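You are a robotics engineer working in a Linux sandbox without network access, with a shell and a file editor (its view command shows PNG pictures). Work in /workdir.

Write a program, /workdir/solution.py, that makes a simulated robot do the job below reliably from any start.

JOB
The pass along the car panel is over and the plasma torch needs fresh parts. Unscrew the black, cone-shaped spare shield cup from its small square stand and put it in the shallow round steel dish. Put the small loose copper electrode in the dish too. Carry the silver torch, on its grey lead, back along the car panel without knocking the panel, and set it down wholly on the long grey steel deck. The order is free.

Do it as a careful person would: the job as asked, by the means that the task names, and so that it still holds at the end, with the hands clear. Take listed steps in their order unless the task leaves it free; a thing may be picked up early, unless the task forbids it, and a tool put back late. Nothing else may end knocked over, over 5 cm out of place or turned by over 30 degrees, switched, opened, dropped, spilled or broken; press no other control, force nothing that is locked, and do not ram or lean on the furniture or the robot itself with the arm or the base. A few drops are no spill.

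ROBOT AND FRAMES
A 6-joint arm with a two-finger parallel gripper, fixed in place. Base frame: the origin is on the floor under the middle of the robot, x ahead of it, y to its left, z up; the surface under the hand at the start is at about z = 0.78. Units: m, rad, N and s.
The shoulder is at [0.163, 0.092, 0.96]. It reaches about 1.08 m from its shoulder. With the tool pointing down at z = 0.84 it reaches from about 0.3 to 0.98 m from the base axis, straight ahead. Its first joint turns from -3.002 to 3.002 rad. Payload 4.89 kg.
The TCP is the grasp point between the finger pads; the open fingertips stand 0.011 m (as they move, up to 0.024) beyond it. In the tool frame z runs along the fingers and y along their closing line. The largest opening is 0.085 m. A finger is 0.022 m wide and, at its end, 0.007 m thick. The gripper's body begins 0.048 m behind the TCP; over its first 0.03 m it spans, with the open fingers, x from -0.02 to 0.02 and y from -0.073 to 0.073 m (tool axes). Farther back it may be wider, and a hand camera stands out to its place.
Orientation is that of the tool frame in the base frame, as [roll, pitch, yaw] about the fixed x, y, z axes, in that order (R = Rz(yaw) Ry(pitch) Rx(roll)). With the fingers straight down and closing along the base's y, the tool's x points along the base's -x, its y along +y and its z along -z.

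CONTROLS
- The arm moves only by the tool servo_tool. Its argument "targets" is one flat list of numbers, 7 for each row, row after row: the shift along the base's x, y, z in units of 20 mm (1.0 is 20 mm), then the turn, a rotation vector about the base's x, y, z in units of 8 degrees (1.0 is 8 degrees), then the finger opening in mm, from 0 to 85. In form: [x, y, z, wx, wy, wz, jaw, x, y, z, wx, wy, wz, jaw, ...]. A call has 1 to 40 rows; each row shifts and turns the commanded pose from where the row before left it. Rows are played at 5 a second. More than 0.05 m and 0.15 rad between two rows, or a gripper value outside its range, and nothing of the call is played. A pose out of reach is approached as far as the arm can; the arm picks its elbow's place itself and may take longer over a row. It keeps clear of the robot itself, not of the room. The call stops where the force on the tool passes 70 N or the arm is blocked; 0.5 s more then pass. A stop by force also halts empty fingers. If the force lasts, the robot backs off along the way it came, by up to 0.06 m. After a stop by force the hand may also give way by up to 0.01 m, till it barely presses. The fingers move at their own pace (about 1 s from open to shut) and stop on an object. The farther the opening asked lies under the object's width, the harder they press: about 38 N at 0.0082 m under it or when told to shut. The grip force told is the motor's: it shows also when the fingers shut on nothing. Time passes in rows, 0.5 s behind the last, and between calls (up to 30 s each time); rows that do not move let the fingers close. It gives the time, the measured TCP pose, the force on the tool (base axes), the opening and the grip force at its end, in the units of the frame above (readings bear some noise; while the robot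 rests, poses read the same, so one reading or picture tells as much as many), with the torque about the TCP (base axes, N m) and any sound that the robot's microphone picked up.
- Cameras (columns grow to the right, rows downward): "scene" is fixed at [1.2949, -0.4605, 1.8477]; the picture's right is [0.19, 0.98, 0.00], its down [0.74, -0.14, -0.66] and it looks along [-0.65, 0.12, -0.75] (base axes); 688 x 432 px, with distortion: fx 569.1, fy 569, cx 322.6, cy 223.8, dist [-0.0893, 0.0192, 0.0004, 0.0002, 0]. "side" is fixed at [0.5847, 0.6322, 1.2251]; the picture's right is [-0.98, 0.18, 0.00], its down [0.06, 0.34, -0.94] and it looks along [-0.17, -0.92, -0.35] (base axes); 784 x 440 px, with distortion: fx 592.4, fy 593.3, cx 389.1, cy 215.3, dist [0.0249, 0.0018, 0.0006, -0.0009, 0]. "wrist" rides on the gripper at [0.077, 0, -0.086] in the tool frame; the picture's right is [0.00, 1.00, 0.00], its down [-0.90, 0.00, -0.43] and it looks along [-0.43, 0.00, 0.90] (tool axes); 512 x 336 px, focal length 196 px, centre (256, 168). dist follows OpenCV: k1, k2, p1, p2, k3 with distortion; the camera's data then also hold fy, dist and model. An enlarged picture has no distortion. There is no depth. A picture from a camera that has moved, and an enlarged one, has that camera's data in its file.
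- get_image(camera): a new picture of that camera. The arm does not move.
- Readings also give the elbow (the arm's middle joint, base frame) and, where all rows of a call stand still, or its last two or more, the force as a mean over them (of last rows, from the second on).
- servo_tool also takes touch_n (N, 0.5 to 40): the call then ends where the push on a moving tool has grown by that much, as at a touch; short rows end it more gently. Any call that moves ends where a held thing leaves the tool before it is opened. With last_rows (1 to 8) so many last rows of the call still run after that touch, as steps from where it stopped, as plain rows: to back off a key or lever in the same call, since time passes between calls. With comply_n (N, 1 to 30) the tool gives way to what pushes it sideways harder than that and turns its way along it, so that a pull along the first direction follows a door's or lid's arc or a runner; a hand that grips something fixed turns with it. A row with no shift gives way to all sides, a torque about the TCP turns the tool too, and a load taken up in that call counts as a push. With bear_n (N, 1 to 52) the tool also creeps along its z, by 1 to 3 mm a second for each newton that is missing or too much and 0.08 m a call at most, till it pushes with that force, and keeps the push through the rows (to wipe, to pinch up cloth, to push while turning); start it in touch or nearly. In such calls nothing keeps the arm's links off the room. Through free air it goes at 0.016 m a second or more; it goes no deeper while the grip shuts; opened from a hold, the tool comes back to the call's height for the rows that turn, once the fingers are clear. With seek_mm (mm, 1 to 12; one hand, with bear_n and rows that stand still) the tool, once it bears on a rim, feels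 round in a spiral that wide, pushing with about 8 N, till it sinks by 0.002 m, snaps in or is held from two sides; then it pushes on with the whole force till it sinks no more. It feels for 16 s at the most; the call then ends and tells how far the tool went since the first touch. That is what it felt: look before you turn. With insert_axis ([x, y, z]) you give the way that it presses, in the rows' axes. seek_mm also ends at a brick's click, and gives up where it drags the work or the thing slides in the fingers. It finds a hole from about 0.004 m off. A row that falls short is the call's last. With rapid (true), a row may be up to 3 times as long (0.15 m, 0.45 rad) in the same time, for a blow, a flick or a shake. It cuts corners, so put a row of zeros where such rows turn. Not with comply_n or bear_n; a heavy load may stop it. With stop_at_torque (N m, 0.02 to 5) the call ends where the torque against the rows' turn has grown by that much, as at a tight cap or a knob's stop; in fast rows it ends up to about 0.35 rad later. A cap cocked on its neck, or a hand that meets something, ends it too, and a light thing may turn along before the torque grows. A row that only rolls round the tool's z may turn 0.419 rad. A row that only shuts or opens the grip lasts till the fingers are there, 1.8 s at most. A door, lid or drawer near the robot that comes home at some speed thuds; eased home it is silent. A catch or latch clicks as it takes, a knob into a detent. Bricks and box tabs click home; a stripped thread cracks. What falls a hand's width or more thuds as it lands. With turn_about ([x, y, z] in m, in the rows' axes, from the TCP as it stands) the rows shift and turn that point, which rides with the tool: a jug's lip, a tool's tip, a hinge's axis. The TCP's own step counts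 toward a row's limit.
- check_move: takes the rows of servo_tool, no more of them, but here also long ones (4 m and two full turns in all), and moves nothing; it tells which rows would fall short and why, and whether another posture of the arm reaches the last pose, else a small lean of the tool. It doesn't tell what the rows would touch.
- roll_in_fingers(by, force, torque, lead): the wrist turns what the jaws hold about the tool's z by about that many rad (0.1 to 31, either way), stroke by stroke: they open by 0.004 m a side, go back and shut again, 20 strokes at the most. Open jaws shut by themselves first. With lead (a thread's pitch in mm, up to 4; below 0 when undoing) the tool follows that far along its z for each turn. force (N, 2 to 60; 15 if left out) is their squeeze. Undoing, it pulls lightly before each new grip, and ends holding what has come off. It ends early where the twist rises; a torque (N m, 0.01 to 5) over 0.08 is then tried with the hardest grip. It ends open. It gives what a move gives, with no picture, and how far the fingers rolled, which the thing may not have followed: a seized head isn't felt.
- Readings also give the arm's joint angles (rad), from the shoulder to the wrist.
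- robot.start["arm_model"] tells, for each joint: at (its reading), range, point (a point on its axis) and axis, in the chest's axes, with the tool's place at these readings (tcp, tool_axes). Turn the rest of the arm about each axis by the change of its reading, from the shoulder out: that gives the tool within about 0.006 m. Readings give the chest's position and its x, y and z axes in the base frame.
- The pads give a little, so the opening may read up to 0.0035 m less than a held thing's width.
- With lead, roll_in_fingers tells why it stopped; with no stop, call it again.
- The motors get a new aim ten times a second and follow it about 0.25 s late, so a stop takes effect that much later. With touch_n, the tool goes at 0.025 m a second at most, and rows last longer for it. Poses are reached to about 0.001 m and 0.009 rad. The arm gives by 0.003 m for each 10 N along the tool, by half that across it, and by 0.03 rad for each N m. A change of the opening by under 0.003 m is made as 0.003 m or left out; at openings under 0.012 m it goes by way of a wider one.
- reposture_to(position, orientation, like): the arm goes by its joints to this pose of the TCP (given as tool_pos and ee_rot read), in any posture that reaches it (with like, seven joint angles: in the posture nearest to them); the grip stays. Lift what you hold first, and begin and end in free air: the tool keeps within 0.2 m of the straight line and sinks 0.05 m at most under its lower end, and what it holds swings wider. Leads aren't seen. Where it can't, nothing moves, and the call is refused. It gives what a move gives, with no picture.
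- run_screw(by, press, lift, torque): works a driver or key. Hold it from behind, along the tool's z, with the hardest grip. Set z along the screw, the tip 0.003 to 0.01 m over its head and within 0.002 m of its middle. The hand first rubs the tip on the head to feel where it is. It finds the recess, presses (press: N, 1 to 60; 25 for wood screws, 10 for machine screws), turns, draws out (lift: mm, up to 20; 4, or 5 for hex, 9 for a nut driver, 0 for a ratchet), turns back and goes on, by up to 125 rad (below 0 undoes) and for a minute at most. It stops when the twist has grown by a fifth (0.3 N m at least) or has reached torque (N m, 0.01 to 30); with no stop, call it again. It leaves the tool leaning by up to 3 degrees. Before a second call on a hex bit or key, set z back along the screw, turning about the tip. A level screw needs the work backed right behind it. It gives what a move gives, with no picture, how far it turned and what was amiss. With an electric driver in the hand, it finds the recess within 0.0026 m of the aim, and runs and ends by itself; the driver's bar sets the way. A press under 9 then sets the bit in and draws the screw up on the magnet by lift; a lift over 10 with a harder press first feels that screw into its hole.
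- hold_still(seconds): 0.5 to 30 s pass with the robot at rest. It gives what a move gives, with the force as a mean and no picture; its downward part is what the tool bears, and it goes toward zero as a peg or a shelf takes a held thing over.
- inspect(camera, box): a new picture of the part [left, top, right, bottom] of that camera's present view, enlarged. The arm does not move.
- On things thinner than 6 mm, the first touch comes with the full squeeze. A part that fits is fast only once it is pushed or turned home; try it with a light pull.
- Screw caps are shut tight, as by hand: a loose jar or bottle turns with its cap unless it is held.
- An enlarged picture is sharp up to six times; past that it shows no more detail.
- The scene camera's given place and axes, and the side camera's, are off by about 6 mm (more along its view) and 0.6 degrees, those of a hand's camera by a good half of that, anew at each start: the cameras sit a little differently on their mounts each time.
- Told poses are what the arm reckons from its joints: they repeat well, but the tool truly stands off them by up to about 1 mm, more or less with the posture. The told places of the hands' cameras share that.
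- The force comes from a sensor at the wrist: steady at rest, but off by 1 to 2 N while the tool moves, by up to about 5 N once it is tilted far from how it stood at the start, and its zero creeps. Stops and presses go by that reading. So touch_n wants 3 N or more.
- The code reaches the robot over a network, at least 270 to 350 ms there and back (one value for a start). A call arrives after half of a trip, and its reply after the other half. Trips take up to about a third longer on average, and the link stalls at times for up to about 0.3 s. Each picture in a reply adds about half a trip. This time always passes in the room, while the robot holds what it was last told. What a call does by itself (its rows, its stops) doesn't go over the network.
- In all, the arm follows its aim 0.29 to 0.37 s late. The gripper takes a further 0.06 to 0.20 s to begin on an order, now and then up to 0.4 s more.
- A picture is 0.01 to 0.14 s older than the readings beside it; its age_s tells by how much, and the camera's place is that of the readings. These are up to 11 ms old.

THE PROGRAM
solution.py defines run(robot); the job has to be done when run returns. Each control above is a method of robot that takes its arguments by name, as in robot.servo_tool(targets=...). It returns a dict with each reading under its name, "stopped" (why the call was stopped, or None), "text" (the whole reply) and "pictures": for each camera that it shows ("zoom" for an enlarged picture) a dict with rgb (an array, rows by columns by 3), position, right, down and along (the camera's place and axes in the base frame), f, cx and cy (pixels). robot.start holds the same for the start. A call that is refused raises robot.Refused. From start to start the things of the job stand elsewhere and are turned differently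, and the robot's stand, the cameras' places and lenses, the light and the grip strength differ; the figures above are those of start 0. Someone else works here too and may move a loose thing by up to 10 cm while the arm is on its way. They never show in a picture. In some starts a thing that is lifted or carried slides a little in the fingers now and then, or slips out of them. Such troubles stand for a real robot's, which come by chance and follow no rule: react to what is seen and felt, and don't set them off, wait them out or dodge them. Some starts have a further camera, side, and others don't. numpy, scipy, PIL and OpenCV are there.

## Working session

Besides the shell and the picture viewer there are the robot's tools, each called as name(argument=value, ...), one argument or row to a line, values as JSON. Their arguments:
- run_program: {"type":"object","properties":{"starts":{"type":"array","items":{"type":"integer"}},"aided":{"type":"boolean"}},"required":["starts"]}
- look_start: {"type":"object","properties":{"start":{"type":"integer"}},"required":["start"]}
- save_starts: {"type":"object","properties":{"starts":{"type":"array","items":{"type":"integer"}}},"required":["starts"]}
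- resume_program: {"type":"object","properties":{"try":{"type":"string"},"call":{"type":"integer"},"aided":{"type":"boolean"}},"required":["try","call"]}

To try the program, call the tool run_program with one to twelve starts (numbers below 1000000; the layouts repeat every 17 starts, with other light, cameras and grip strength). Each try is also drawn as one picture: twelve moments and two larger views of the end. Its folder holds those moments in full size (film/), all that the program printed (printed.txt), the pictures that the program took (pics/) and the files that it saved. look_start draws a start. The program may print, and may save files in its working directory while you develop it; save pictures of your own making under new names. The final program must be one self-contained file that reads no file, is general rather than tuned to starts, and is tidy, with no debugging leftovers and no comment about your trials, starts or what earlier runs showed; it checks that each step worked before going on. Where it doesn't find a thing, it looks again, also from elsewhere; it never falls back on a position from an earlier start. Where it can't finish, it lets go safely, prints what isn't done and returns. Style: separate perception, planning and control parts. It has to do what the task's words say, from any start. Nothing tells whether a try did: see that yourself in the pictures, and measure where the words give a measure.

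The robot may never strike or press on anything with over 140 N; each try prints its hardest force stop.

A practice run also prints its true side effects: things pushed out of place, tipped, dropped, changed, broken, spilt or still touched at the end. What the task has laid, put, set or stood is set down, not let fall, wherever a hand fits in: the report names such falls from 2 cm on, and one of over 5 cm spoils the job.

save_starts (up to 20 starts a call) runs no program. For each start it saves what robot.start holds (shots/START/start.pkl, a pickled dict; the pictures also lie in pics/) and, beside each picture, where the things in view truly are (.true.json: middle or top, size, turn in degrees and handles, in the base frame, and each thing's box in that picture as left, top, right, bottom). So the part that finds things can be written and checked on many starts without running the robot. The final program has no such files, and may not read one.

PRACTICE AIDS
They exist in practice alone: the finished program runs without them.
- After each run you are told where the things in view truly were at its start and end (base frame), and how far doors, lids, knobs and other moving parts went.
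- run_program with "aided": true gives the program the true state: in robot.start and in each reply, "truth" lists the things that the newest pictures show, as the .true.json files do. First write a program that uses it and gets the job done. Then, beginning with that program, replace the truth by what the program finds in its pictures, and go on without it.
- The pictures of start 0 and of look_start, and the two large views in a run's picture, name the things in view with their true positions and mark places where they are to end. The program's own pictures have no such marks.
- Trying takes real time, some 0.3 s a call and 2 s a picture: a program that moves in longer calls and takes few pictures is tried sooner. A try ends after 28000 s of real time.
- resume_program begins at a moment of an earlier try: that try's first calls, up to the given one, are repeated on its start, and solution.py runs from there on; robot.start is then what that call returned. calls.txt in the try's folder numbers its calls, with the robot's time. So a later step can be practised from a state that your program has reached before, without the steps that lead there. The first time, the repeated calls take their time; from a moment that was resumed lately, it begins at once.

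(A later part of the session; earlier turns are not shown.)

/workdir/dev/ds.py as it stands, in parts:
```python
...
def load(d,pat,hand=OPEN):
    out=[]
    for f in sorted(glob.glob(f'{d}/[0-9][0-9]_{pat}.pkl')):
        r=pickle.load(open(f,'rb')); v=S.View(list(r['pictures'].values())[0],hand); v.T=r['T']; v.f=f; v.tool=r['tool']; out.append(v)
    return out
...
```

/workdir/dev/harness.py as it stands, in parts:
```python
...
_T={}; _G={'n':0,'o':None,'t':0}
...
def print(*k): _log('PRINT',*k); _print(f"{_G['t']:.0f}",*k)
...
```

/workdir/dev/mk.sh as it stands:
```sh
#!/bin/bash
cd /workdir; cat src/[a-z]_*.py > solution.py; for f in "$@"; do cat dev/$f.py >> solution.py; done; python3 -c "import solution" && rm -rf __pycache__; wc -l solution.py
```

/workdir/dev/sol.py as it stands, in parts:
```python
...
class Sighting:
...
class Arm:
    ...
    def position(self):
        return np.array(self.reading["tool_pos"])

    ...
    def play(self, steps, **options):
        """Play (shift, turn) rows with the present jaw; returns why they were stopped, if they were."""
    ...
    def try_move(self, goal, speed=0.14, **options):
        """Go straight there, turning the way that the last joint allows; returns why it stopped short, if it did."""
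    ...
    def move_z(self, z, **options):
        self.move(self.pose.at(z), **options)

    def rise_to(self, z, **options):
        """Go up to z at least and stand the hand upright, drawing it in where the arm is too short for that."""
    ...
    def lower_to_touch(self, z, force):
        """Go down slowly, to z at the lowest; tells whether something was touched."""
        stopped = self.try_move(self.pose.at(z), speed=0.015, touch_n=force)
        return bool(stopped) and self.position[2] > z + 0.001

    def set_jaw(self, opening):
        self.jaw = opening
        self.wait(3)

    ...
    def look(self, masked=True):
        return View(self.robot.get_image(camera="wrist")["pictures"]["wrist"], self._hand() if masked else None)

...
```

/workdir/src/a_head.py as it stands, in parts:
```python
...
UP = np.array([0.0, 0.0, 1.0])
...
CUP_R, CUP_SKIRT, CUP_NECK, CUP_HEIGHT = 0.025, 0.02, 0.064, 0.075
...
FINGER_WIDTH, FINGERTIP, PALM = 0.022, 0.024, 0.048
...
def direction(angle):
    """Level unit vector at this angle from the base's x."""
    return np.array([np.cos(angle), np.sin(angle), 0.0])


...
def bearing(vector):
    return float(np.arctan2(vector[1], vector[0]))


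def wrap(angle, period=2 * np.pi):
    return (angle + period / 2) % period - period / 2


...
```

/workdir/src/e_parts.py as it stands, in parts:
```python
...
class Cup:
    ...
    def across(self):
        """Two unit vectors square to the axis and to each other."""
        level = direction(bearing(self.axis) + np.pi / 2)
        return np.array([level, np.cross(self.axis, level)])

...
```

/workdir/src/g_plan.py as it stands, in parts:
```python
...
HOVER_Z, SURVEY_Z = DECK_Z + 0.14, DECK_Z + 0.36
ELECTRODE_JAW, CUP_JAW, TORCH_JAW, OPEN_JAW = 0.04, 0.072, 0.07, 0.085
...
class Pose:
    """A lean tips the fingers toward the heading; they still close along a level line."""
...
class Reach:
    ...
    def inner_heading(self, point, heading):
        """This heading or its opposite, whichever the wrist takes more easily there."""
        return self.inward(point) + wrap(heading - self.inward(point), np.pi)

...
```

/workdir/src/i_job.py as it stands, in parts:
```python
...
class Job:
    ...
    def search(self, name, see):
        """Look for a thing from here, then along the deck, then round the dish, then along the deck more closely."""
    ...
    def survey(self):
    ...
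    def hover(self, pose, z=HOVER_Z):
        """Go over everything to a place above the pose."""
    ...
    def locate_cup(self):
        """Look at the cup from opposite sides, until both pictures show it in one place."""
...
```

```bash
cd /workdir; for s in 0 3 4 6 7 9 10 12 13 14 16; do echo "== $s"; grep -E "DROPPED|RESULT|roll_cup|PRINT" runs/030_start$s/log.txt | sed -E 's/ (dish|stand) \([^)]*\) y[-0-9.]+ t[0-9]+//g' | awk '{ if ($2=="roll_cup") printf "roll "; else print }' | cut -c1-120; done
```

```text
== 0
 129.0 DROPPED 0 from 0.863 up cup (0.143,0.179,0.7970) y99.0 t109
 162.7 RESULT ok 0 flat cup (0.143,0.180,0.7970) y94.0 t108
 183.5 DROPPED 1 from 0.860 lying cup (0.128,0.152,0.7970) y136.0 t109
roll  272.7 RESULT ok 0 flat cup (0.152,0.151,0.7970) y126.0 t109
 298.4 DROPPED 2 from 0.922 lying cup (0.131,0.188,0.7970) y142.0 t109
roll roll roll roll roll  528.6 PRINT 2 the cup lies too close to other things
roll roll  677.1 RESULT ok 1 flat cup (0.208,0.191,0.7970) y-41.0 t109
 701.1 DROPPED 3 from 0.924 lying cup (0.204,0.219,0.8070) y39.0 t87
 738.6 RESULT ok 0 propped cup (0.204,0.218,0.8070) y39.0 t87
 761.9 DROPPED 4 from 0.861 lying cup (0.088,0.160,0.8260) y-168.0 t143
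roll  893.0 RESULT in dish 0 cup (0.016,0.156,0.8110) y-17.0 t109
 893.0 PRINT 4 the place is out of reach, or there is no room for the hand
== 3
 128.0 DROPPED 0 from 0.864 up cup (0.268,0.242,0.7970) y48.0 t109
 197.2 PRINT 0 the cup is no longer between the fingers
 234.2 PRINT 0 the cup is no longer between the fingers
 311.1 PRINT 0 the cup is no longer between the fingers
 348.0 PRINT 0 the cup is no longer between the fingers
 356.5 RESULT FAIL cup (0.268,0.242,0.7970) y48.0 t109
== 4
 126.4 DROPPED 0 from 0.864 up cup (0.228,0.220,0.8450) y-27.0 t20
 156.9 RESULT ok 0 propped cup (0.224,0.219,0.8450) y-27.0 t20
 178.2 DROPPED 1 from 0.861 lying cup (0.142,0.178,0.7970) y71.0 t109
 214.5 RESULT ok 0 propped cup (0.142,0.178,0.7970) y70.0 t109
 241.2 DROPPED 2 from 0.859 lying cup (0.196,0.260,0.7970) y-126.0 t109
roll roll roll roll  472.7 RESULT ok 0 flat cup (0.216,0.227,0.7980) y-89.0 t108
 493.0 DROPPED 3 from 0.861 lying cup (0.223,0.267,0.7970) y53.0 t109
 539.3 RESULT ok 0 propped cup (0.223,0.266,0.7970) y54.0 t109
 560.7 DROPPED 4 from 0.861 lying cup (0.108,0.332,0.8110) y97.0 t108
 573.8 RESULT in dish 0 cup (0.108,0.332,0.8110) y97.0 t108
 573.8 PRINT 4 the place is out of reach, or there is no room for the hand
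== 6
 134.6 DROPPED 0 from 0.865 up cup (0.365,0.174,0.7970) y-1.0 t109
 170.4 RESULT ok 0 flat cup (0.365,0.174,0.7970) y0.0 t109
 196.9 DROPPED 1 from 0.923 lying cup (0.356,0.304,0.7970) y-157.0 t109
roll  277.4 RESULT ok 0 propped cup (0.368,0.304,0.7970) y159.0 t109
 308.4 DROPPED 2 from 0.924 lying cup (0.238,0.246,0.8310) y-53.0 t0
 320.8 RESULT in dish 0 cup (0.238,0.246,0.8310) y-53.0 t0
 360.6 DROPPED 3 from 0.866 up cup (0.178,0.063,0.7970) y113.0 t108
 391.1 RESULT ok 0 flat cup (0.178,0.061,0.7970) y120.0 t108
 415.0 DROPPED 4 from 0.921 lying cup (0.321,0.237,0.7970) y109.0 t109
roll roll  532.1 RESULT ok 0 flat cup (0.349,0.225,0.7970) y144.0 t109
== 7
 133.9 DROPPED 0 from 0.866 up cup (0.296,0.222,0.7970) y153.0 t109
 169.3 RESULT ok 0 flat cup (0.296,0.222,0.7970) y152.0 t109
 193.1 DROPPED 1 from 0.859 lying cup (0.270,0.126,0.7970) y9.0 t109
 240.7 RESULT ok 0 flat cup (0.270,0.126,0.7970) y9.0 t109
 263.5 DROPPED 2 from 0.860 lying cup (0.281,0.201,0.7970) y40.0 t109
 296.1 RESULT ok 0 flat cup (0.281,0.202,0.7970) y41.0 t109
 298.2 PRINT placing the hand stopped in row 7: the held thing left the tool; the commanded pose is now the measured one
 308.1 DROPPED 3 from 0.860 lying cup (0.293,0.203,0.7970) y41.0 t109
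 341.2 RESULT ok 0 flat cup (0.292,0.203,0.7970) y42.0 t109
 368.8 DROPPED 4 from 0.861 lying cup (0.246,0.164,0.7970) y-77.0 t108
 443.8 RESULT ok 0 flat cup (0.246,0.164,0.7970) y-73.0 t108
== 9
 127.5 DROPPED 0 from 0.866 up cup (0.301,0.146,0.8170) y-164.0 t0
 161.1 PRINT 0 the hand met something on its way down to the cup
 204.2 PRINT 0 the hand met something on its way down to the cup
 242.3 PRINT 0 the hand met something on its way down to the cup
 284.5 PRINT 0 the hand met something on its way down to the cup
 292.4 RESULT FAIL cup (0.301,0.146,0.8170) y-164.0 t0
== 10
 128.6 DROPPED 0 from 0.866 up cup (0.024,0.166,0.7970) y-139.0 t108
roll roll roll  297.7 RESULT ok 0 flat cup (0.008,0.124,0.7970) y168.0 t107
 328.0 DROPPED 1 from 0.924 lying cup (0.181,0.133,0.7970) y-70.0 t109
roll roll roll  474.2 RESULT ok 0 flat cup (0.183,0.120,0.7970) y-61.0 t110
 495.3 DROPPED 2 from 0.922 lying cup (0.191,0.157,0.8100) y-9.0 t122
roll roll roll roll roll  791.6 PRINT 2 the cup lies too close to other things
 827.4 RESULT ok 1 propped cup (0.218,0.135,0.7970) y-62.0 t108
 849.5 DROPPED 3 from 0.862 lying cup (0.195,0.153,0.7970) y105.0 t109
roll roll  975.8 RESULT ok 0 flat cup (0.224,0.135,0.7970) y166.0 t110
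 996.2 DROPPED 4 from 0.861 lying cup (0.218,0.130,0.7970) y-57.0 t109
1033.0 RESULT ok 0 flat cup (0.215,0.128,0.7970) y-48.0 t108
== 12
 118.7 DROPPED 0 from 0.863 up cup (0.267,0.148,0.7970) y-72.0 t109
 152.2 RESULT ok 0 flat cup (0.267,0.149,0.7970) y-72.0 t109
 172.4 DROPPED 1 from 0.922 lying cup (0.274,0.266,0.7970) y149.0 t109
roll roll  299.1 RESULT ok 0 propped cup (0.296,0.283,0.7970) y171.0 t108
 325.8 DROPPED 2 from 0.859 lying cup (0.260,0.130,0.7970) y67.0 t109
 357.2 RESULT ok 0 flat cup (0.260,0.131,0.7970) y61.0 t109
 377.0 DROPPED 3 from 0.859 lying cup (0.262,0.074,0.8310) y11.0 t107
 408.3 RESULT ok 0 flat cup (0.262,0.074,0.8310) y12.0 t107
 428.5 DROPPED 4 from 0.861 lying cup (0.232,0.139,0.7970) y35.0 t109
 539.0 PRINT 4 the cup is not seen in the same place twice
roll roll roll roll  769.4 RESULT ok 1 flat cup (0.252,0.111,0.7970) y75.0 t109
== 13
 122.5 DROPPED 0 from 0.864 up cup (0.267,0.090,0.8450) y-32.0 t20
 154.2 RESULT ok 0 propped cup (0.267,0.087,0.8470) y-29.0 t14
 171.8 DROPPED 1 from 0.863 up cup (0.286,0.187,0.7970) y-28.0 t109
roll roll  278.4 RESULT ok 0 flat cup (0.315,0.180,0.7970) y-60.0 t109
 297.1 DROPPED 2 from 0.861 lying cup (0.234,0.191,0.8260) y-22.0 t142
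 324.1 RESULT in dish 0 cup (0.234,0.191,0.8260) y-22.0 t142
 356.2 DROPPED 3 from 0.861 lying cup (0.194,0.128,0.7970) y103.0 t109
roll roll  477.6 RESULT ok 0 flat cup (0.192,0.097,0.7970) y-152.0 t108
 499.4 DROPPED 4 from 0.861 lying cup (0.235,0.132,0.7970) y43.0 t109
roll roll  620.7 RESULT ok 0 flat cup (0.239,0.114,0.7970) y-40.0 t109
== 14
 127.3 DROPPED 0 from 0.863 up cup (0.197,0.622,0.0170) y52.0 t109
 189.8 PRINT 0 the cup is not seen on the deck
 266.1 PRINT 0 the cup is not seen on the deck
 342.5 PRINT 0 the cup is not seen on the deck
 418.5 PRINT 0 the cup is not seen on the deck
 430.7 RESULT FAIL cup (0.197,0.622,0.0170) y52.0 t109
== 16
 128.4 DROPPED 0 from 0.881 up cup (0.265,0.176,0.7970) y-166.0 t109
 164.3 RESULT ok 0 flat cup (0.265,0.176,0.7970) y-165.0 t109
 182.7 DROPPED 1 from 0.860 lying cup (0.297,0.082,0.7970) y-41.0 t108
 213.8 RESULT ok 0 flat cup (0.296,0.083,0.7970) y-45.0 t109
 234.8 DROPPED 2 from 0.922 lying cup (0.171,0.203,0.7970) y64.0 t109
roll  331.8 RESULT ok 0 flat cup (0.169,0.182,0.7970) y45.0 t109
 355.3 DROPPED 3 from 0.860 lying cup (0.190,0.219,0.7970) y82.0 t109
roll roll  484.8 RESULT ok 0 flat cup (0.206,0.186,0.7970) y-145.0 t109
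 502.5 DROPPED 4 from 0.859 lying cup (0.343,0.240,0.7970) y30.0 t109
 531.2 RESULT ok 0 flat cup (0.343,0.240,0.7970) y31.0 t109
```

```bash
cd /workdir; awk '/DROPPED/{f=1} f' runs/030_start9/log.txt | head -42 | cut -c1-230; echo; awk '/DROPPED/{f=1} f' runs/030_start3/log.txt | head -62 | grep -v '   \. ' | cut -c1-200
```

```text
 127.5 DROPPED 0 from 0.866 up cup (0.301,0.146,0.8170) y-164.0 t0 dish (0.213,0.189,0.8010) y135.0 t0 stand (0.322,0.070,0.7970) y135.0 t0
 127.5 search dish
 127.5    pic 14 get_image
 127.5   find_dish (0.215,0.189,0.0000) a0 s0.53 err2.6 [true (0.213,0.189,0.8010) y135.0 t0] 0.1s
 127.5 locate_cup
 127.5 search cup
 127.5    pic 15 get_image
 127.5   find_cup (0.302,0.149,0.8100) up s0.57 err2.7 [true (0.301,0.146,0.8170) y-164.0 t0] 0.6s
 132.2    . 7  (0.303,0.148,1.0000) h-173 [0.4, 0.1, 0.8] tz 0.0 gap 0.0851 0.1 
 133.9    . 3  (0.302,0.149,0.9191) h-173 [-0.6, -0.1, -0.4] tz 0.02 gap 0.0851 0.0 
 133.9    pic 16 inspect
 140.5    . 25  (0.302,0.149,0.9194) h7 [-0.3, -0.1, -0.1] tz 0.01 gap 0.0851 0.1 
 140.5    pic 17 inspect
 140.5   find_cup (0.299,0.146,0.8100) up s0.41 err2.3 [true (0.301,0.146,0.8170) y-164.0 t0] 0.2s
 140.5   find_cup (0.301,0.147,0.8100) up s0.39 err1.0 [true (0.301,0.146,0.8170) y-164.0 t0] 0.2s
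 140.5   mean_cup (0.300,0.147,0.8100) up s0.40 err1.6 [true (0.301,0.146,0.8170) y-164.0 t0] 0.0s
 140.5   find_propped_cup (0.299,0.147,0.8079) up s0.44 err1.9 [true (0.301,0.146,0.8170) y-164.0 t0] 1.9s
 140.5   plan_cup_grasp (0.299,0.146,0.8084) h292 0.0s
 152.3    . 39  (0.299,0.146,0.9199) h-68 [0.0, -0.1, 0.6] tz 0.01 gap 0.0851 0.0 
 152.3 grip_cup
 154.2    . 1  (0.299,0.146,0.9200) h-68 [-0.1, -0.9, 0.8] tz 0.0 gap 0.072 0.0 
 159.7    . 4 {'touch_n': 6} (0.299,0.146,0.8179) h-68 [0.2, -0.4, 1.3] tz 0.01 gap 0.0725 0.3 ["stopped in row 4: the force on the tool changed by as much as was asked; the commanded pose now lies on the row's line, as far alo"]
 161.1    . 2  (0.299,0.146,0.8180) h-68 [-0.05, -0.32, 1.06] tz 0.02 gap 0.0725 0.7 
 161.1 PRINT 0 the hand met something on its way down to the cup
 161.1 let_go
 163.0    . 4  (0.299,0.146,0.8180) h-68 [-0.06, -0.38, 1.03] tz 0.02 gap 0.0725 0.1 
 164.8    . 3  (0.299,0.146,0.8180) h-69 [-0.15, -0.24, 0.51] tz 0.01 gap 0.0851 0.1 
 167.3    . 7  (0.298,0.146,0.9199) h-69 [-0.5, 0.2, 0.2] tz -0.02 gap 0.0851 0.1 
 169.0    . 3  (0.299,0.146,0.9198) h-69 [-0.49, -0.04, 0.09] tz -0.02 gap 0.0851 0.0 
 169.0 search dish
 170.7    . 3  (0.299,0.146,1.0004) h-69 [0.0, -0.2, 0.3] tz -0.01 gap 0.0851 0.1 
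 170.7    pic 18 get_image
 170.7   find_dish (0.214,0.188,0.0000) a0 s0.74 err2.0 [true (0.213,0.189,0.8010) y135.0 t0] 0.1s
 170.7 locate_cup
 175.2    . 14  (0.299,0.146,1.0000) h-173 [0.5, -0.4, -0.5] tz -0.01 gap 0.0851 0.2 
 176.8    . 3  (0.300,0.147,0.9201) h-173 [0.0, -0.1, 0.7] tz 0.02 gap 0.0851 0.0 
 176.8    pic 19 inspect
 183.4    . 25  (0.300,0.147,0.9204) h7 [-0.2, 0.2, 0.6] tz 0.01 gap 0.0851 0.1 
 183.4    pic 20 inspect
 183.4   find_cup (0.300,0.147,0.8100) up s0.44 err1.9 [true (0.301,0.146,0.8170) y-164.0 t0] 0.3s
 183.4   find_cup (0.300,0.147,0.8100) up s0.41 err1.1 [true (0.301,0.146,0.8170) y-164.0 t0] 0.3s
 183.4   mean_cup (0.300,0.147,0.8100) up s0.42 err1.5 [true (0.301,0.146,0.8170) y-164.0 t0] 0.0s

 128.0 DROPPED 0 from 0.864 up cup (0.268,0.242,0.7970) y48.0 t109 dish (0.279,0.330,0.8010) y-40.0 t0 stand (0.240,0.099,0.7970) y137.0 t0
 128.0 search dish
 128.0    pic 14 get_image
 128.0   find_dish (0.278,0.333,0.0000) a0 s0.38 err2.8 [true (0.279,0.330,0.8010) y-40.0 t0] 0.1s
 128.0 locate_cup
 128.0 search cup
 128.0    pic 15 get_image
 128.0   find_cup (0.272,0.237,0.8000) lying76 s0.52 err6.1 [true (0.268,0.242,0.7970) y48.0 t109] 0.5s
 136.6    pic 16 inspect
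 143.2    pic 17 inspect
 143.2   find_cup (0.271,0.236,0.8000) lying75 s0.43 err6.6 [true (0.268,0.242,0.7970) y48.0 t109] 0.1s
 143.2   find_cup None 0.1s
 143.2   mean_cup None 0.0s
 143.2   find_propped_cup None 1.5s
 143.2 search cup
 146.9    pic 18 get_image
 146.9   find_cup (0.272,0.236,0.8000) lying72 s0.41 err7.0 [true (0.268,0.242,0.7970) y48.0 t109] 0.8s
 155.9    pic 19 inspect
 162.4    pic 20 inspect
 162.4   find_cup (0.271,0.236,0.8000) lying74 s0.43 err6.5 [true (0.268,0.242,0.7970) y48.0 t109] 0.1s
 162.4   find_cup None 0.1s
 162.4   mean_cup None 0.0s
 162.4   find_propped_cup None 1.3s
 162.4 search cup
 166.0    pic 21 get_image
 166.0   find_cup (0.272,0.236,0.8000) lying73 s0.40 err6.9 [true (0.268,0.242,0.7970) y48.0 t109] 0.6s
 177.4    pic 22 inspect
 183.8    pic 23 inspect
 183.8   find_cup (0.271,0.235,0.8000) lying76 s0.50 err7.2 [true (0.268,0.242,0.7970) y48.0 t109] 0.2s
 183.8   find_cup (0.269,0.235,0.8000) lying82 s0.33 err6.6 [true (0.268,0.242,0.7970) y48.0 t109] 0.2s
 183.8   mean_cup (0.270,0.235,0.8000) lying79 s0.42 err6.8 [true (0.268,0.242,0.7970) y48.0 t109] 0.0s
 183.8   find_propped_cup (0.271,0.235,0.8010) lying75 s0.42 err7.4 [true (0.268,0.242,0.7970) y48.0 t109] 2.3s
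 183.8   plan_cup_grasp (0.277,0.224,0.8168) h79 0.0s
 188.8 grip_cup
 197.2    pic 24 get_image
 197.2   find_cup (0.280,0.206,0.8000) lying-129 s0.40 err37.8 [true (0.268,0.242,0.7970) y48.0 t109] 0.2s
 197.2 PRINT 0 the cup is no longer between the fingers
 197.2 let_go
 205.8 search dish
 207.4    pic 25 get_image
 207.4   find_dish (0.279,0.334,0.0000) a0 s0.62 err3.8 [true (0.279,0.330,0.8010) y-40.0 t0] 0.1s
 207.4 locate_cup
```

```bash
cd /workdir; python3 - <<'E'
import pickle,numpy as np,cv2
from PIL import Image
L=[('030_start3',n) for n in (16,17,22,23,24)]+[('030_start9',n) for n in (15,16,17)]
import re
log=open('runs/030_start12/log.txt').read().split('DROPPED 4')[1]
L+=[('030_start12',int(n)) for n in re.findall(r'pic (\d+) inspect',log)[:4]]
W=np.zeros((336*4,512*3,3),np.uint8)
for j,(d,n) in enumerate(L):
    r=pickle.load(open(f'runs/{d}/{n:02d}_p.pkl','rb')); im=cv2.resize(np.array(list(r['pictures'].values())[0]['rgb']).astype(np.uint8),(512,336),interpolation=cv2.INTER_AREA)
    cv2.putText(im,f'{d[9:]}#{n}',(5,20),0,0.7,(255,255,0),2); W[j//3*336:j//3*336+336,j%3*512:j%3*512+512]=im
Image.fromarray(W).save('dev/a.png')
E
awk '/DROPPED 4/{f=1} f' runs/030_start12/log.txt | grep -v '   \. ' | grep -v ' pic ' | head -24 | cut -c1-150
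```

```text
 428.5 DROPPED 4 from 0.861 lying cup (0.232,0.139,0.7970) y35.0 t109 dish (0.162,0.189,0.8010) y135.0 t0 stand (0.268,0.077,0.7970) y137.0 t0
 428.5 search dish
 428.5   find_dish (0.164,0.187,0.0000) a0 s0.75 err2.5 [true (0.162,0.189,0.8010) y135.0 t0] 0.1s
 428.5 locate_cup
 428.5 search cup
 428.5   find_cup (0.235,0.141,0.8000) lying153 s0.48 err3.9 [true (0.232,0.139,0.7970) y35.0 t109] 0.6s
 440.0   find_cup (0.236,0.137,0.8000) lying160 s0.35 err4.9 [true (0.232,0.139,0.7970) y35.0 t109] 0.2s
 440.0   find_cup None 0.2s
 440.0   mean_cup None 0.0s
 440.0   find_propped_cup None 1.4s
 440.0 search cup
 443.8   find_cup (0.250,0.146,0.8100) up s0.37 err19.6 [true (0.232,0.139,0.7970) y35.0 t109] 0.5s
 457.1   find_cup (0.247,0.148,0.8100) up s0.46 err17.8 [true (0.232,0.139,0.7970) y35.0 t109] 0.6s
 457.1   find_cup (0.234,0.142,0.8000) lying153 s0.49 err3.5 [true (0.232,0.139,0.7970) y35.0 t109] 0.6s
 469.8   find_cup (0.236,0.136,0.8000) lying159 s0.34 err4.9 [true (0.232,0.139,0.7970) y35.0 t109] 0.2s
 469.8   find_cup None 0.2s
 469.8   mean_cup None 0.0s
 469.8   find_propped_cup None 1.5s
 469.8 search cup
 473.6   find_cup (0.251,0.145,0.8100) up s0.39 err19.6 [true (0.232,0.139,0.7970) y35.0 t109] 0.7s
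 491.0   find_cup (0.236,0.141,0.8000) lying153 s0.36 err4.4 [true (0.232,0.139,0.7970) y35.0 t109] 0.2s
 491.0   find_cup None 0.2s
 491.0   mean_cup None 0.0s
 491.0   find_propped_cup None 1.2s
```

View /workdir/dev/a.png

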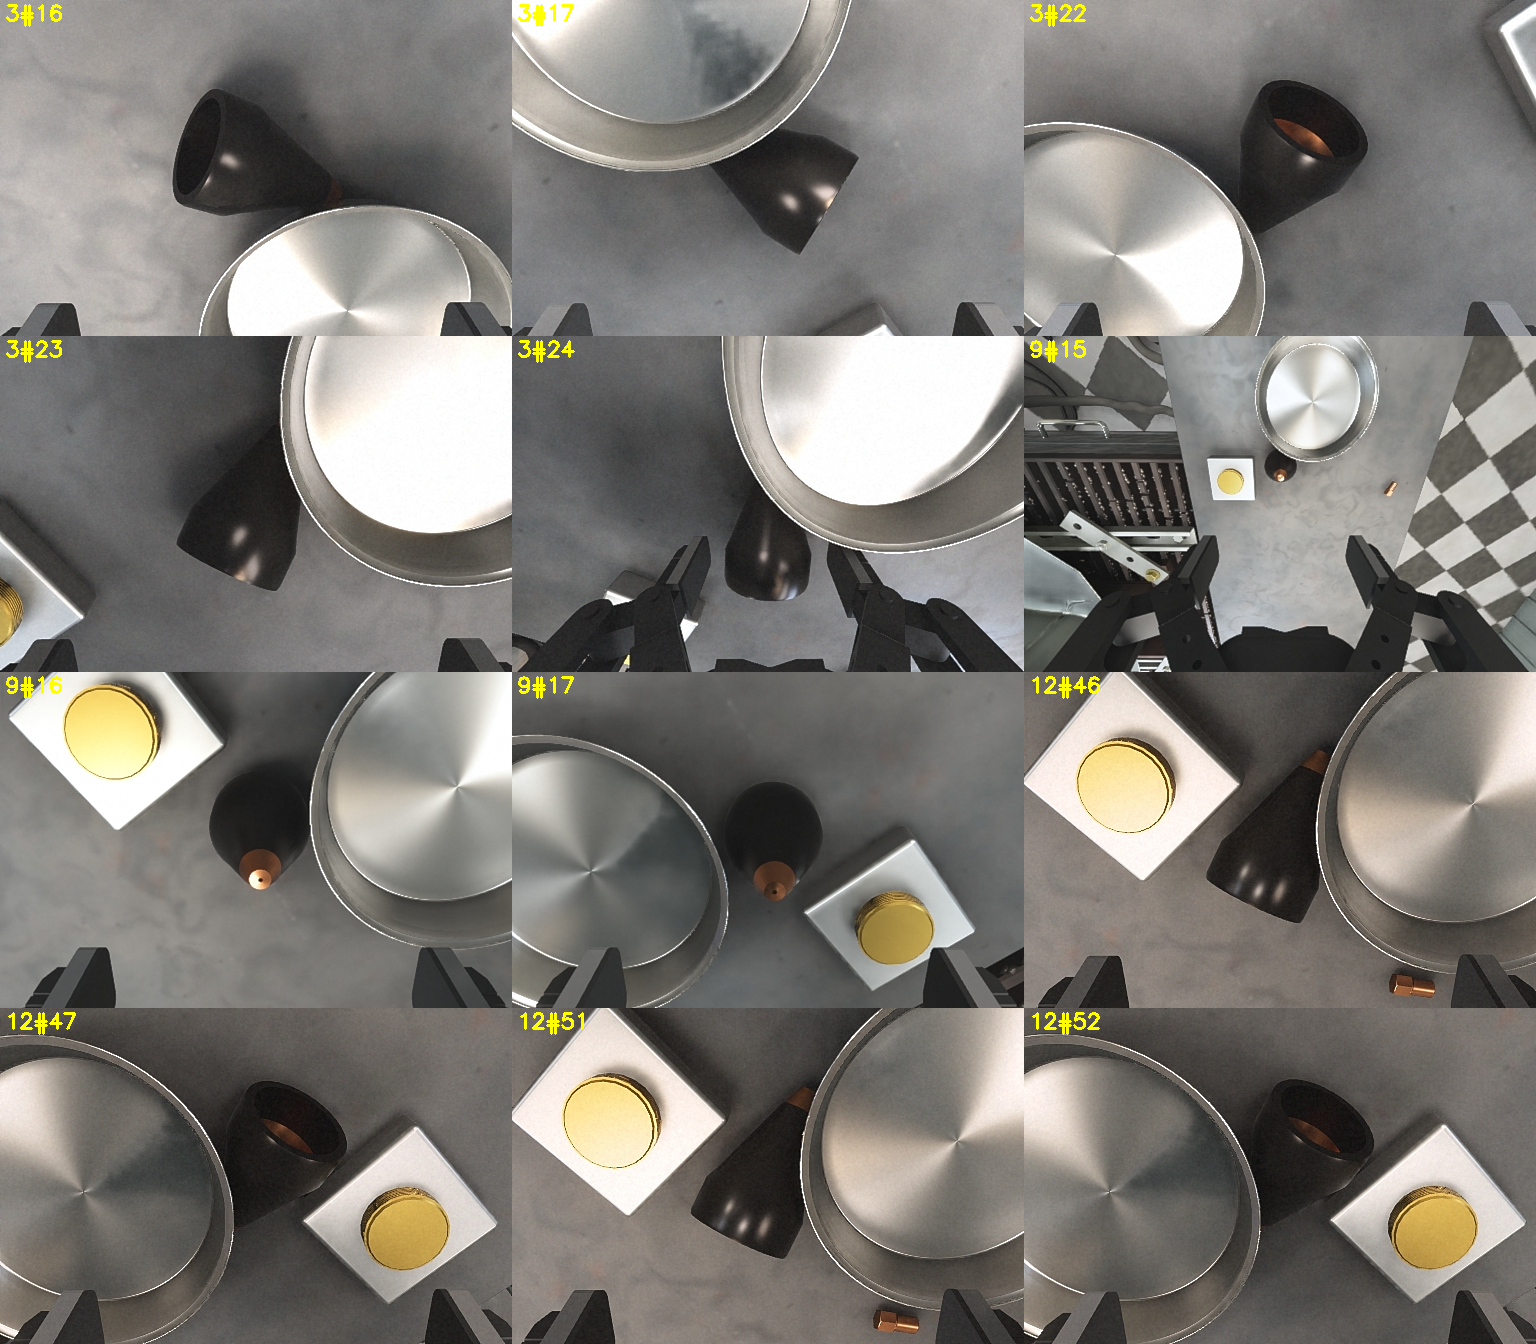

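```bash
cd /workdir; cat > dev/rl.py <<'E'
import sys,re
for d in sys.argv[1:]:
    print('==',d); last=None; why='plan'
    for l in open(f'/workdir/runs/{d}/log.txt'):
        if 'DROPPED' in l or 'RESULT' in l: print(re.sub(r' t0|,0\.\d{4}\) y','|',l.strip())[:150])
        m=re.search(r'find_cup \S+ (\S+) s(\S+) err(\S+) \[true (\S+)',l)
        if m: last=m.groups()
        if 'locate_cup' in l: why='plan'
        if 'grip_cup' in l: why='grip'
        m=re.search(r"touch_n': 6\} \(\S+,(\S+)\)",l)
        if m and why=='grip': why='touch@'+m.group(1)
        if 'roll_cup' in l: print('      roll',why,last[0],last[3])
E
python3 dev/rl.py 030_start0 030_start4 030_start10 030_start13 | cut -c1-150
```

```text
== 030_start0
129.0 DROPPED 0 from 0.863 up cup (0.143,0.179|99.0 t109 dish (0.042,0.168|-135.0| stand (0.240,0.174|136.0|
162.7 RESULT ok 0 flat cup (0.143,0.180|94.0 t108 dish (0.042,0.168|-135.0| stand (0.240,0.174|136.0|
183.5 DROPPED 1 from 0.860 lying cup (0.128,0.152|136.0 t109 dish (0.040,0.170|-131.0| stand (0.240,0.174|136.0|
      roll plan lying39 (0.128,0.152,0.7970)
272.7 RESULT ok 0 flat cup (0.152,0.151|126.0 t109 dish (0.040,0.170|-131.0| stand (0.240,0.174|136.0|
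298.4 DROPPED 2 from 0.922 lying cup (0.131,0.188|142.0 t109 dish (0.039,0.171|-130.0| stand (0.240,0.174|136.0|
      roll plan lying-133 (0.131,0.188,0.7970)
      roll plan lying-137 (0.145,0.189,0.7970)
      roll plan lying-145 (0.167,0.189,0.7970)
      roll touch@0.8172 lying-149 (0.175,0.188,0.7970)
      roll plan lying-129 (0.170,0.188,0.7970)
      roll touch@0.8174 lying-131 (0.181,0.189,0.7970)
      roll touch@0.8177 lying-133 (0.195,0.190,0.7970)
677.1 RESULT ok 1 flat cup (0.208,0.191|-41.0 t109 dish (0.039,0.171|-130.0| stand (0.257,0.171|118.0|
701.1 DROPPED 3 from 0.924 lying cup (0.204,0.219|39.0 t87 dish (0.039,0.171|-130.0| stand (0.258,0.171|119.0|
738.6 RESULT ok 0 propped cup (0.204,0.218|39.0 t87 dish (0.039,0.171|-130.0| stand (0.258,0.171|119.0|
761.9 DROPPED 4 from 0.861 lying cup (0.088,0.160|-168.0 t143 dish (0.039,0.171|-130.0| stand (0.258,0.171|119.0|
      roll plan up (0.088,0.160,0.8260)
893.0 RESULT in dish 0 cup (0.016,0.156|-17.0 t109 dish (0.039,0.171|-130.0| stand (0.258,0.171|119.0|
== 030_start4
126.4 DROPPED 0 from 0.864 up cup (0.228,0.220|-27.0 t20 dish (0.130,0.324|135.0| stand (0.240,0.205|135.0|
156.9 RESULT ok 0 propped cup (0.224,0.219|-27.0 t20 dish (0.130,0.324|135.0| stand (0.240,0.205|135.0|
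178.2 DROPPED 1 from 0.861 lying cup (0.142,0.178|71.0 t109 dish (0.130,0.324|135.0| stand (0.240,0.205|135.0|
214.5 RESULT ok 0 propped cup (0.142,0.178|70.0 t109 dish (0.130,0.324|135.0| stand (0.240,0.205|135.0|
241.2 DROPPED 2 from 0.859 lying cup (0.196,0.260|-126.0 t109 dish (0.129,0.325|135.0| stand (0.240,0.205|135.0|
      roll plan lying155 (0.196,0.260,0.7970)
      roll touch@0.8359 lying156 (0.201,0.251,0.7970)
      roll touch@0.8368 lying169 (0.205,0.246,0.7970)
      roll touch@0.8288 lying159 (0.213,0.234,0.7970)
472.7 RESULT ok 0 flat cup (0.216,0.227|-89.0 t108 dish (0.131,0.325|134.0| stand (0.245,0.174|141.0|
493.0 DROPPED 3 from 0.861 lying cup (0.223,0.267|53.0 t109 dish (0.129,0.325|133.0| stand (0.245,0.174|141.0|
539.3 RESULT ok 0 propped cup (0.223,0.266|54.0 t109 dish (0.129,0.325|133.0| stand (0.245,0.174|141.0|
560.7 DROPPED 4 from 0.861 lying cup (0.108,0.332|97.0 t108 dish (0.126,0.323|128.0| stand (0.245,0.174|141.0|
573.8 RESULT in dish 0 cup (0.108,0.332|97.0 t108 dish (0.126,0.323|128.0| stand (0.245,0.174|141.0|
== 030_start10
128.6 DROPPED 0 from 0.866 up cup (0.024,0.166|-139.0 t108 dish (0.129,0.222|134.0| stand (0.239,0.102|135.0|
      roll plan lying-71 (0.024,0.166,0.7970)
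      roll plan lying-68 (0.015,0.148,0.7970)
      roll plan lying-57 (0.009,0.133,0.7970)
297.7 RESULT ok 0 flat cup (0.008,0.124|168.0 t107 dish (0.129,0.222|134.0| stand (0.239,0.102|135.0|
328.0 DROPPED 1 from 0.924 lying cup (0.181,0.133|-70.0 t109 dish (0.129,0.222|134.0| stand (0.239,0.102|135.0|
      roll plan lying-12 (0.181,0.133,0.7970)
      roll plan lying-10 (0.173,0.138,0.7970)
      roll plan lying-6 (0.180,0.128,0.7970)
474.2 RESULT ok 0 flat cup (0.183,0.120|-61.0 t110 dish (0.129,0.222|134.0| stand (0.235,0.105|134.0|
495.3 DROPPED 2 from 0.922 lying cup (0.191,0.157|-9.0 t122 dish (0.129,0.222|133.0| stand (0.234,0.106|134.0|
      roll plan lying27 (0.191,0.157,0.8100)
      roll plan lying16 (0.178,0.155,0.7970)
      roll plan lying24 (0.189,0.148,0.7970)
      roll touch@0.8243 lying27 (0.196,0.144,0.7970)
      roll touch@0.8238 lying29 (0.209,0.138,0.7970)
827.4 RESULT ok 1 propped cup (0.218,0.135|-62.0 t108 dish (0.125,0.223|131.0| stand (0.273,0.094|124.0|
849.5 DROPPED 3 from 0.862 lying cup (0.195,0.153|105.0 t109 dish (0.126,0.224|131.0| stand (0.273,0.094|124.0|
      roll plan lying-168 (0.195,0.153,0.7970)
      roll plan lying-174 (0.212,0.142,0.7970)
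975.8 RESULT ok 0 flat cup (0.224,0.135|166.0 t110 dish (0.126,0.224|131.0| stand (0.277,0.087|121.0|
996.2 DROPPED 4 from 0.861 lying cup (0.218,0.130|-57.0 t109 dish (0.126,0.224|131.0| stand (0.275,0.087|121.0|
1033.0 RESULT ok 0 flat cup (0.215,0.128|-48.0 t108 dish (0.126,0.224|131.0| stand (0.275,0.087|121.0|
== 030_start13
122.5 DROPPED 0 from 0.864 up cup (0.267,0.090|-32.0 t20 dish (0.207,0.229|51.0| stand (0.280,0.070|135.0|
154.2 RESULT ok 0 propped cup (0.267,0.087|-29.0 t14 dish (0.207,0.229|51.0| stand (0.280,0.070|135.0|
171.8 DROPPED 1 from 0.863 up cup (0.286,0.187|-28.0 t109 dish (0.207,0.229|51.0| stand (0.280,0.070|135.0|
      roll plan lying32 (0.286,0.187,0.7970)
      roll plan lying32 (0.300,0.184,0.7970)
278.4 RESULT ok 0 flat cup (0.315,0.180|-60.0 t109 dish (0.207,0.229|51.0| stand (0.280,0.070|135.0|
297.1 DROPPED 2 from 0.861 lying cup (0.234,0.191|-22.0 t142 dish (0.207,0.229|51.0| stand (0.280,0.070|135.0|
324.1 RESULT in dish 0 cup (0.234,0.191|-22.0 t142 dish (0.207,0.229|51.0| stand (0.280,0.070|135.0|
356.2 DROPPED 3 from 0.861 lying cup (0.194,0.128|103.0 t109 dish (0.205,0.230|53.0| stand (0.280,0.070|135.0|
      roll plan lying133 (0.194,0.128,0.7970)
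      roll touch@0.8308 lying128 (0.192,0.112,0.7970)
477.6 RESULT ok 0 flat cup (0.192,0.097|-152.0 t108 dish (0.205,0.232|53.0| stand (0.280,0.070|135.0|
499.4 DROPPED 4 from 0.861 lying cup (0.235,0.132|43.0 t109 dish (0.205,0.232|53.0| stand (0.281,0.069|135.0|
      roll plan lying-29 (0.235,0.132,0.7970)
      roll touch@0.8306 lying-24 (0.238,0.119,0.7970)
620.7 RESULT ok 0 flat cup (0.239,0.114|-40.0 t109 dish (0.204,0.234|53.0| stand (0.286,0.066|135.0|
```

```bash
cd /workdir; awk '$2>160 && $2<175' runs/030_start7/calls.txt | head -3;  awk '$2>128 && $2<136' runs/030_start7/calls.txt; cat > dev/drag.py <<'E'


def _drag(robot):
    job=Job(robot); arm=job.arm; job.survey(); sc=job.scene
    sc.cup_screwed_on=False; sc.cup=None; sc.stand=Sighting(np.array(_T['left cup stand']['centre']),0,1)
    def true(): return np.array(_T['spare shield cup']['centre'])
    for kind,turn in (('press',np.pi),('press',0),('push',np.pi),('push',0),('press',2.4),('press',0.7),('push',2.6),('push',0.5)):
        job.locate_cup(); cup=sc.cup; b=bearing(cup.axis); way=direction(b+turn); before=true()
        lip=cup.mouth+CUP_R*cup.across[1]
        if kind=='press':
            rest=Pose(lip+FINGERTIP*UP+0.002*direction(b),arm.reach.inner_heading(lip,b+np.pi/2))
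            job.hover(rest); arm.set_jaw(0); arm.move_z(rest.position[2]+0.012,touch_n=4)
            t=arm.lower_to_touch(rest.position[2]-0.012,3); z=arm.position[2]
            r=arm.play([(0.05*way/12,np.zeros(3))]*12,bear_n=3)
        else:
            rest=Pose(lip+(FINGERTIP-0.008)*UP-(0.02 if abs(turn)<1.5 else 0.035)*way,arm.reach.inner_heading(lip,b+np.pi/2))
            job.hover(rest); arm.set_jaw(0); t=arm.try_move(rest,touch_n=4); z=arm.position[2]
            r=arm.try_move(Pose(rest.position+0.062*way,rest.heading),touch_n=8)
        z2=arm.position[2]
        arm.rise_to(HOVER_Z+0.05,speed=0.05); arm.set_jaw(OPEN_JAW); arm.look(); d=true()-before
        job.locate_cup()
        print(kind,turn,f'z {z:.4f} {z2:.4f}',str(r)[:30],'moved',np.round([d@direction(b),d@cup.across[0],d[2]],3),'yaw',round(np.degrees(wrap(bearing(sc.cup.axis)-b))))
_run=_drag
E
dev/mk.sh harness drag
```

```text
68 164.8 s servo_tool
69 166.2 s servo_tool
70 166.7 s get_image
54 128.5 s servo_tool
55 130.3 s servo_tool
56 132.3 s servo_tool
57 133.9 s servo_tool
58 134.2 s get_image
59 134.8 s get_image
60 135.4 s get_image
1727 solution.py
```

resume_program(
  try="030_start7",
  call=58,
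  aided=true,
)

```text
start 7: the program ran to its end; ended at 696 s after 175 calls; force stops 0; side effects: none; picture: runs/031_start7/film.png
truly, at the start (base frame, m): left cup stand middle [0.528, -0.18, 0.797], turned 135.0 degrees; spare shield cup middle [0.528, -0.18, 0.84], turned 135.0 degrees; steel parts dish middle [0.702, 0.053, 0.801], turned 33.0 degrees; spare electrode middle [0.608, -0.149, 0.785], turned 49.0 degrees; plasma torch middle [0.227, -0.636, 0.871], turned 133.0 degrees; tape measure middle [0.474, 0.057, 0.813], turned -145.0 degrees
truly, at the end (base frame, m): left cup stand middle [0.528, -0.179, 0.797], turned 135.0 degrees; spare shield cup middle [0.718, -0.16, 0.797], turned 38.0 degrees; steel parts dish middle [0.703, 0.057, 0.801], turned 34.0 degrees; spare electrode middle [0.608, -0.149, 0.785], turned 49.0 degrees; plasma torch middle [0.227, -0.636, 0.871], turned 133.0 degrees; tape measure middle [0.474, 0.057, 0.813], turned -145.0 degrees; near right strap middle [0.554, -0.466, 0.805], turned to -0.0 degrees (shut 0.0, open 50.0); near right strap nut middle [0.527, -0.465, 0.812], turned 135.0 degrees
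truly, parts that move: near right strap turns from 0 (shut) to 50 (open) degrees: -0 at the start, -0 to -0 on the way, -0 at the end
230 press 3.141592653589793 z 0.8559 0.8477 None moved [ 0.002 -0.005  0.   ] yaw 13
284 press 0 z 0.8560 0.8455 None moved [0.001 0.    0.   ] yaw 0
352 push 3.141592653589793 z 0.8503 0.8522 stopped in row 3: the force on moved [-0.025  0.     0.   ] yaw 1
420 push 0 z 0.8504 0.8501 None moved [0.05  0.001 0.   ] yaw 0
490 press 2.4 z 0.8550 0.8506 None moved [ 0.045 -0.036  0.   ] yaw 76
570 press 0.7 z 0.8552 0.8551 None moved [0.039 0.02  0.   ] yaw -1
626 push 2.6 z 0.8498 0.8548 stopped in row 3: the force on moved [-0.001  0.011  0.   ] yaw -5
695 push 0.5 z 0.8499 0.8506 None moved [0.044 0.008 0.   ] yaw -14
```

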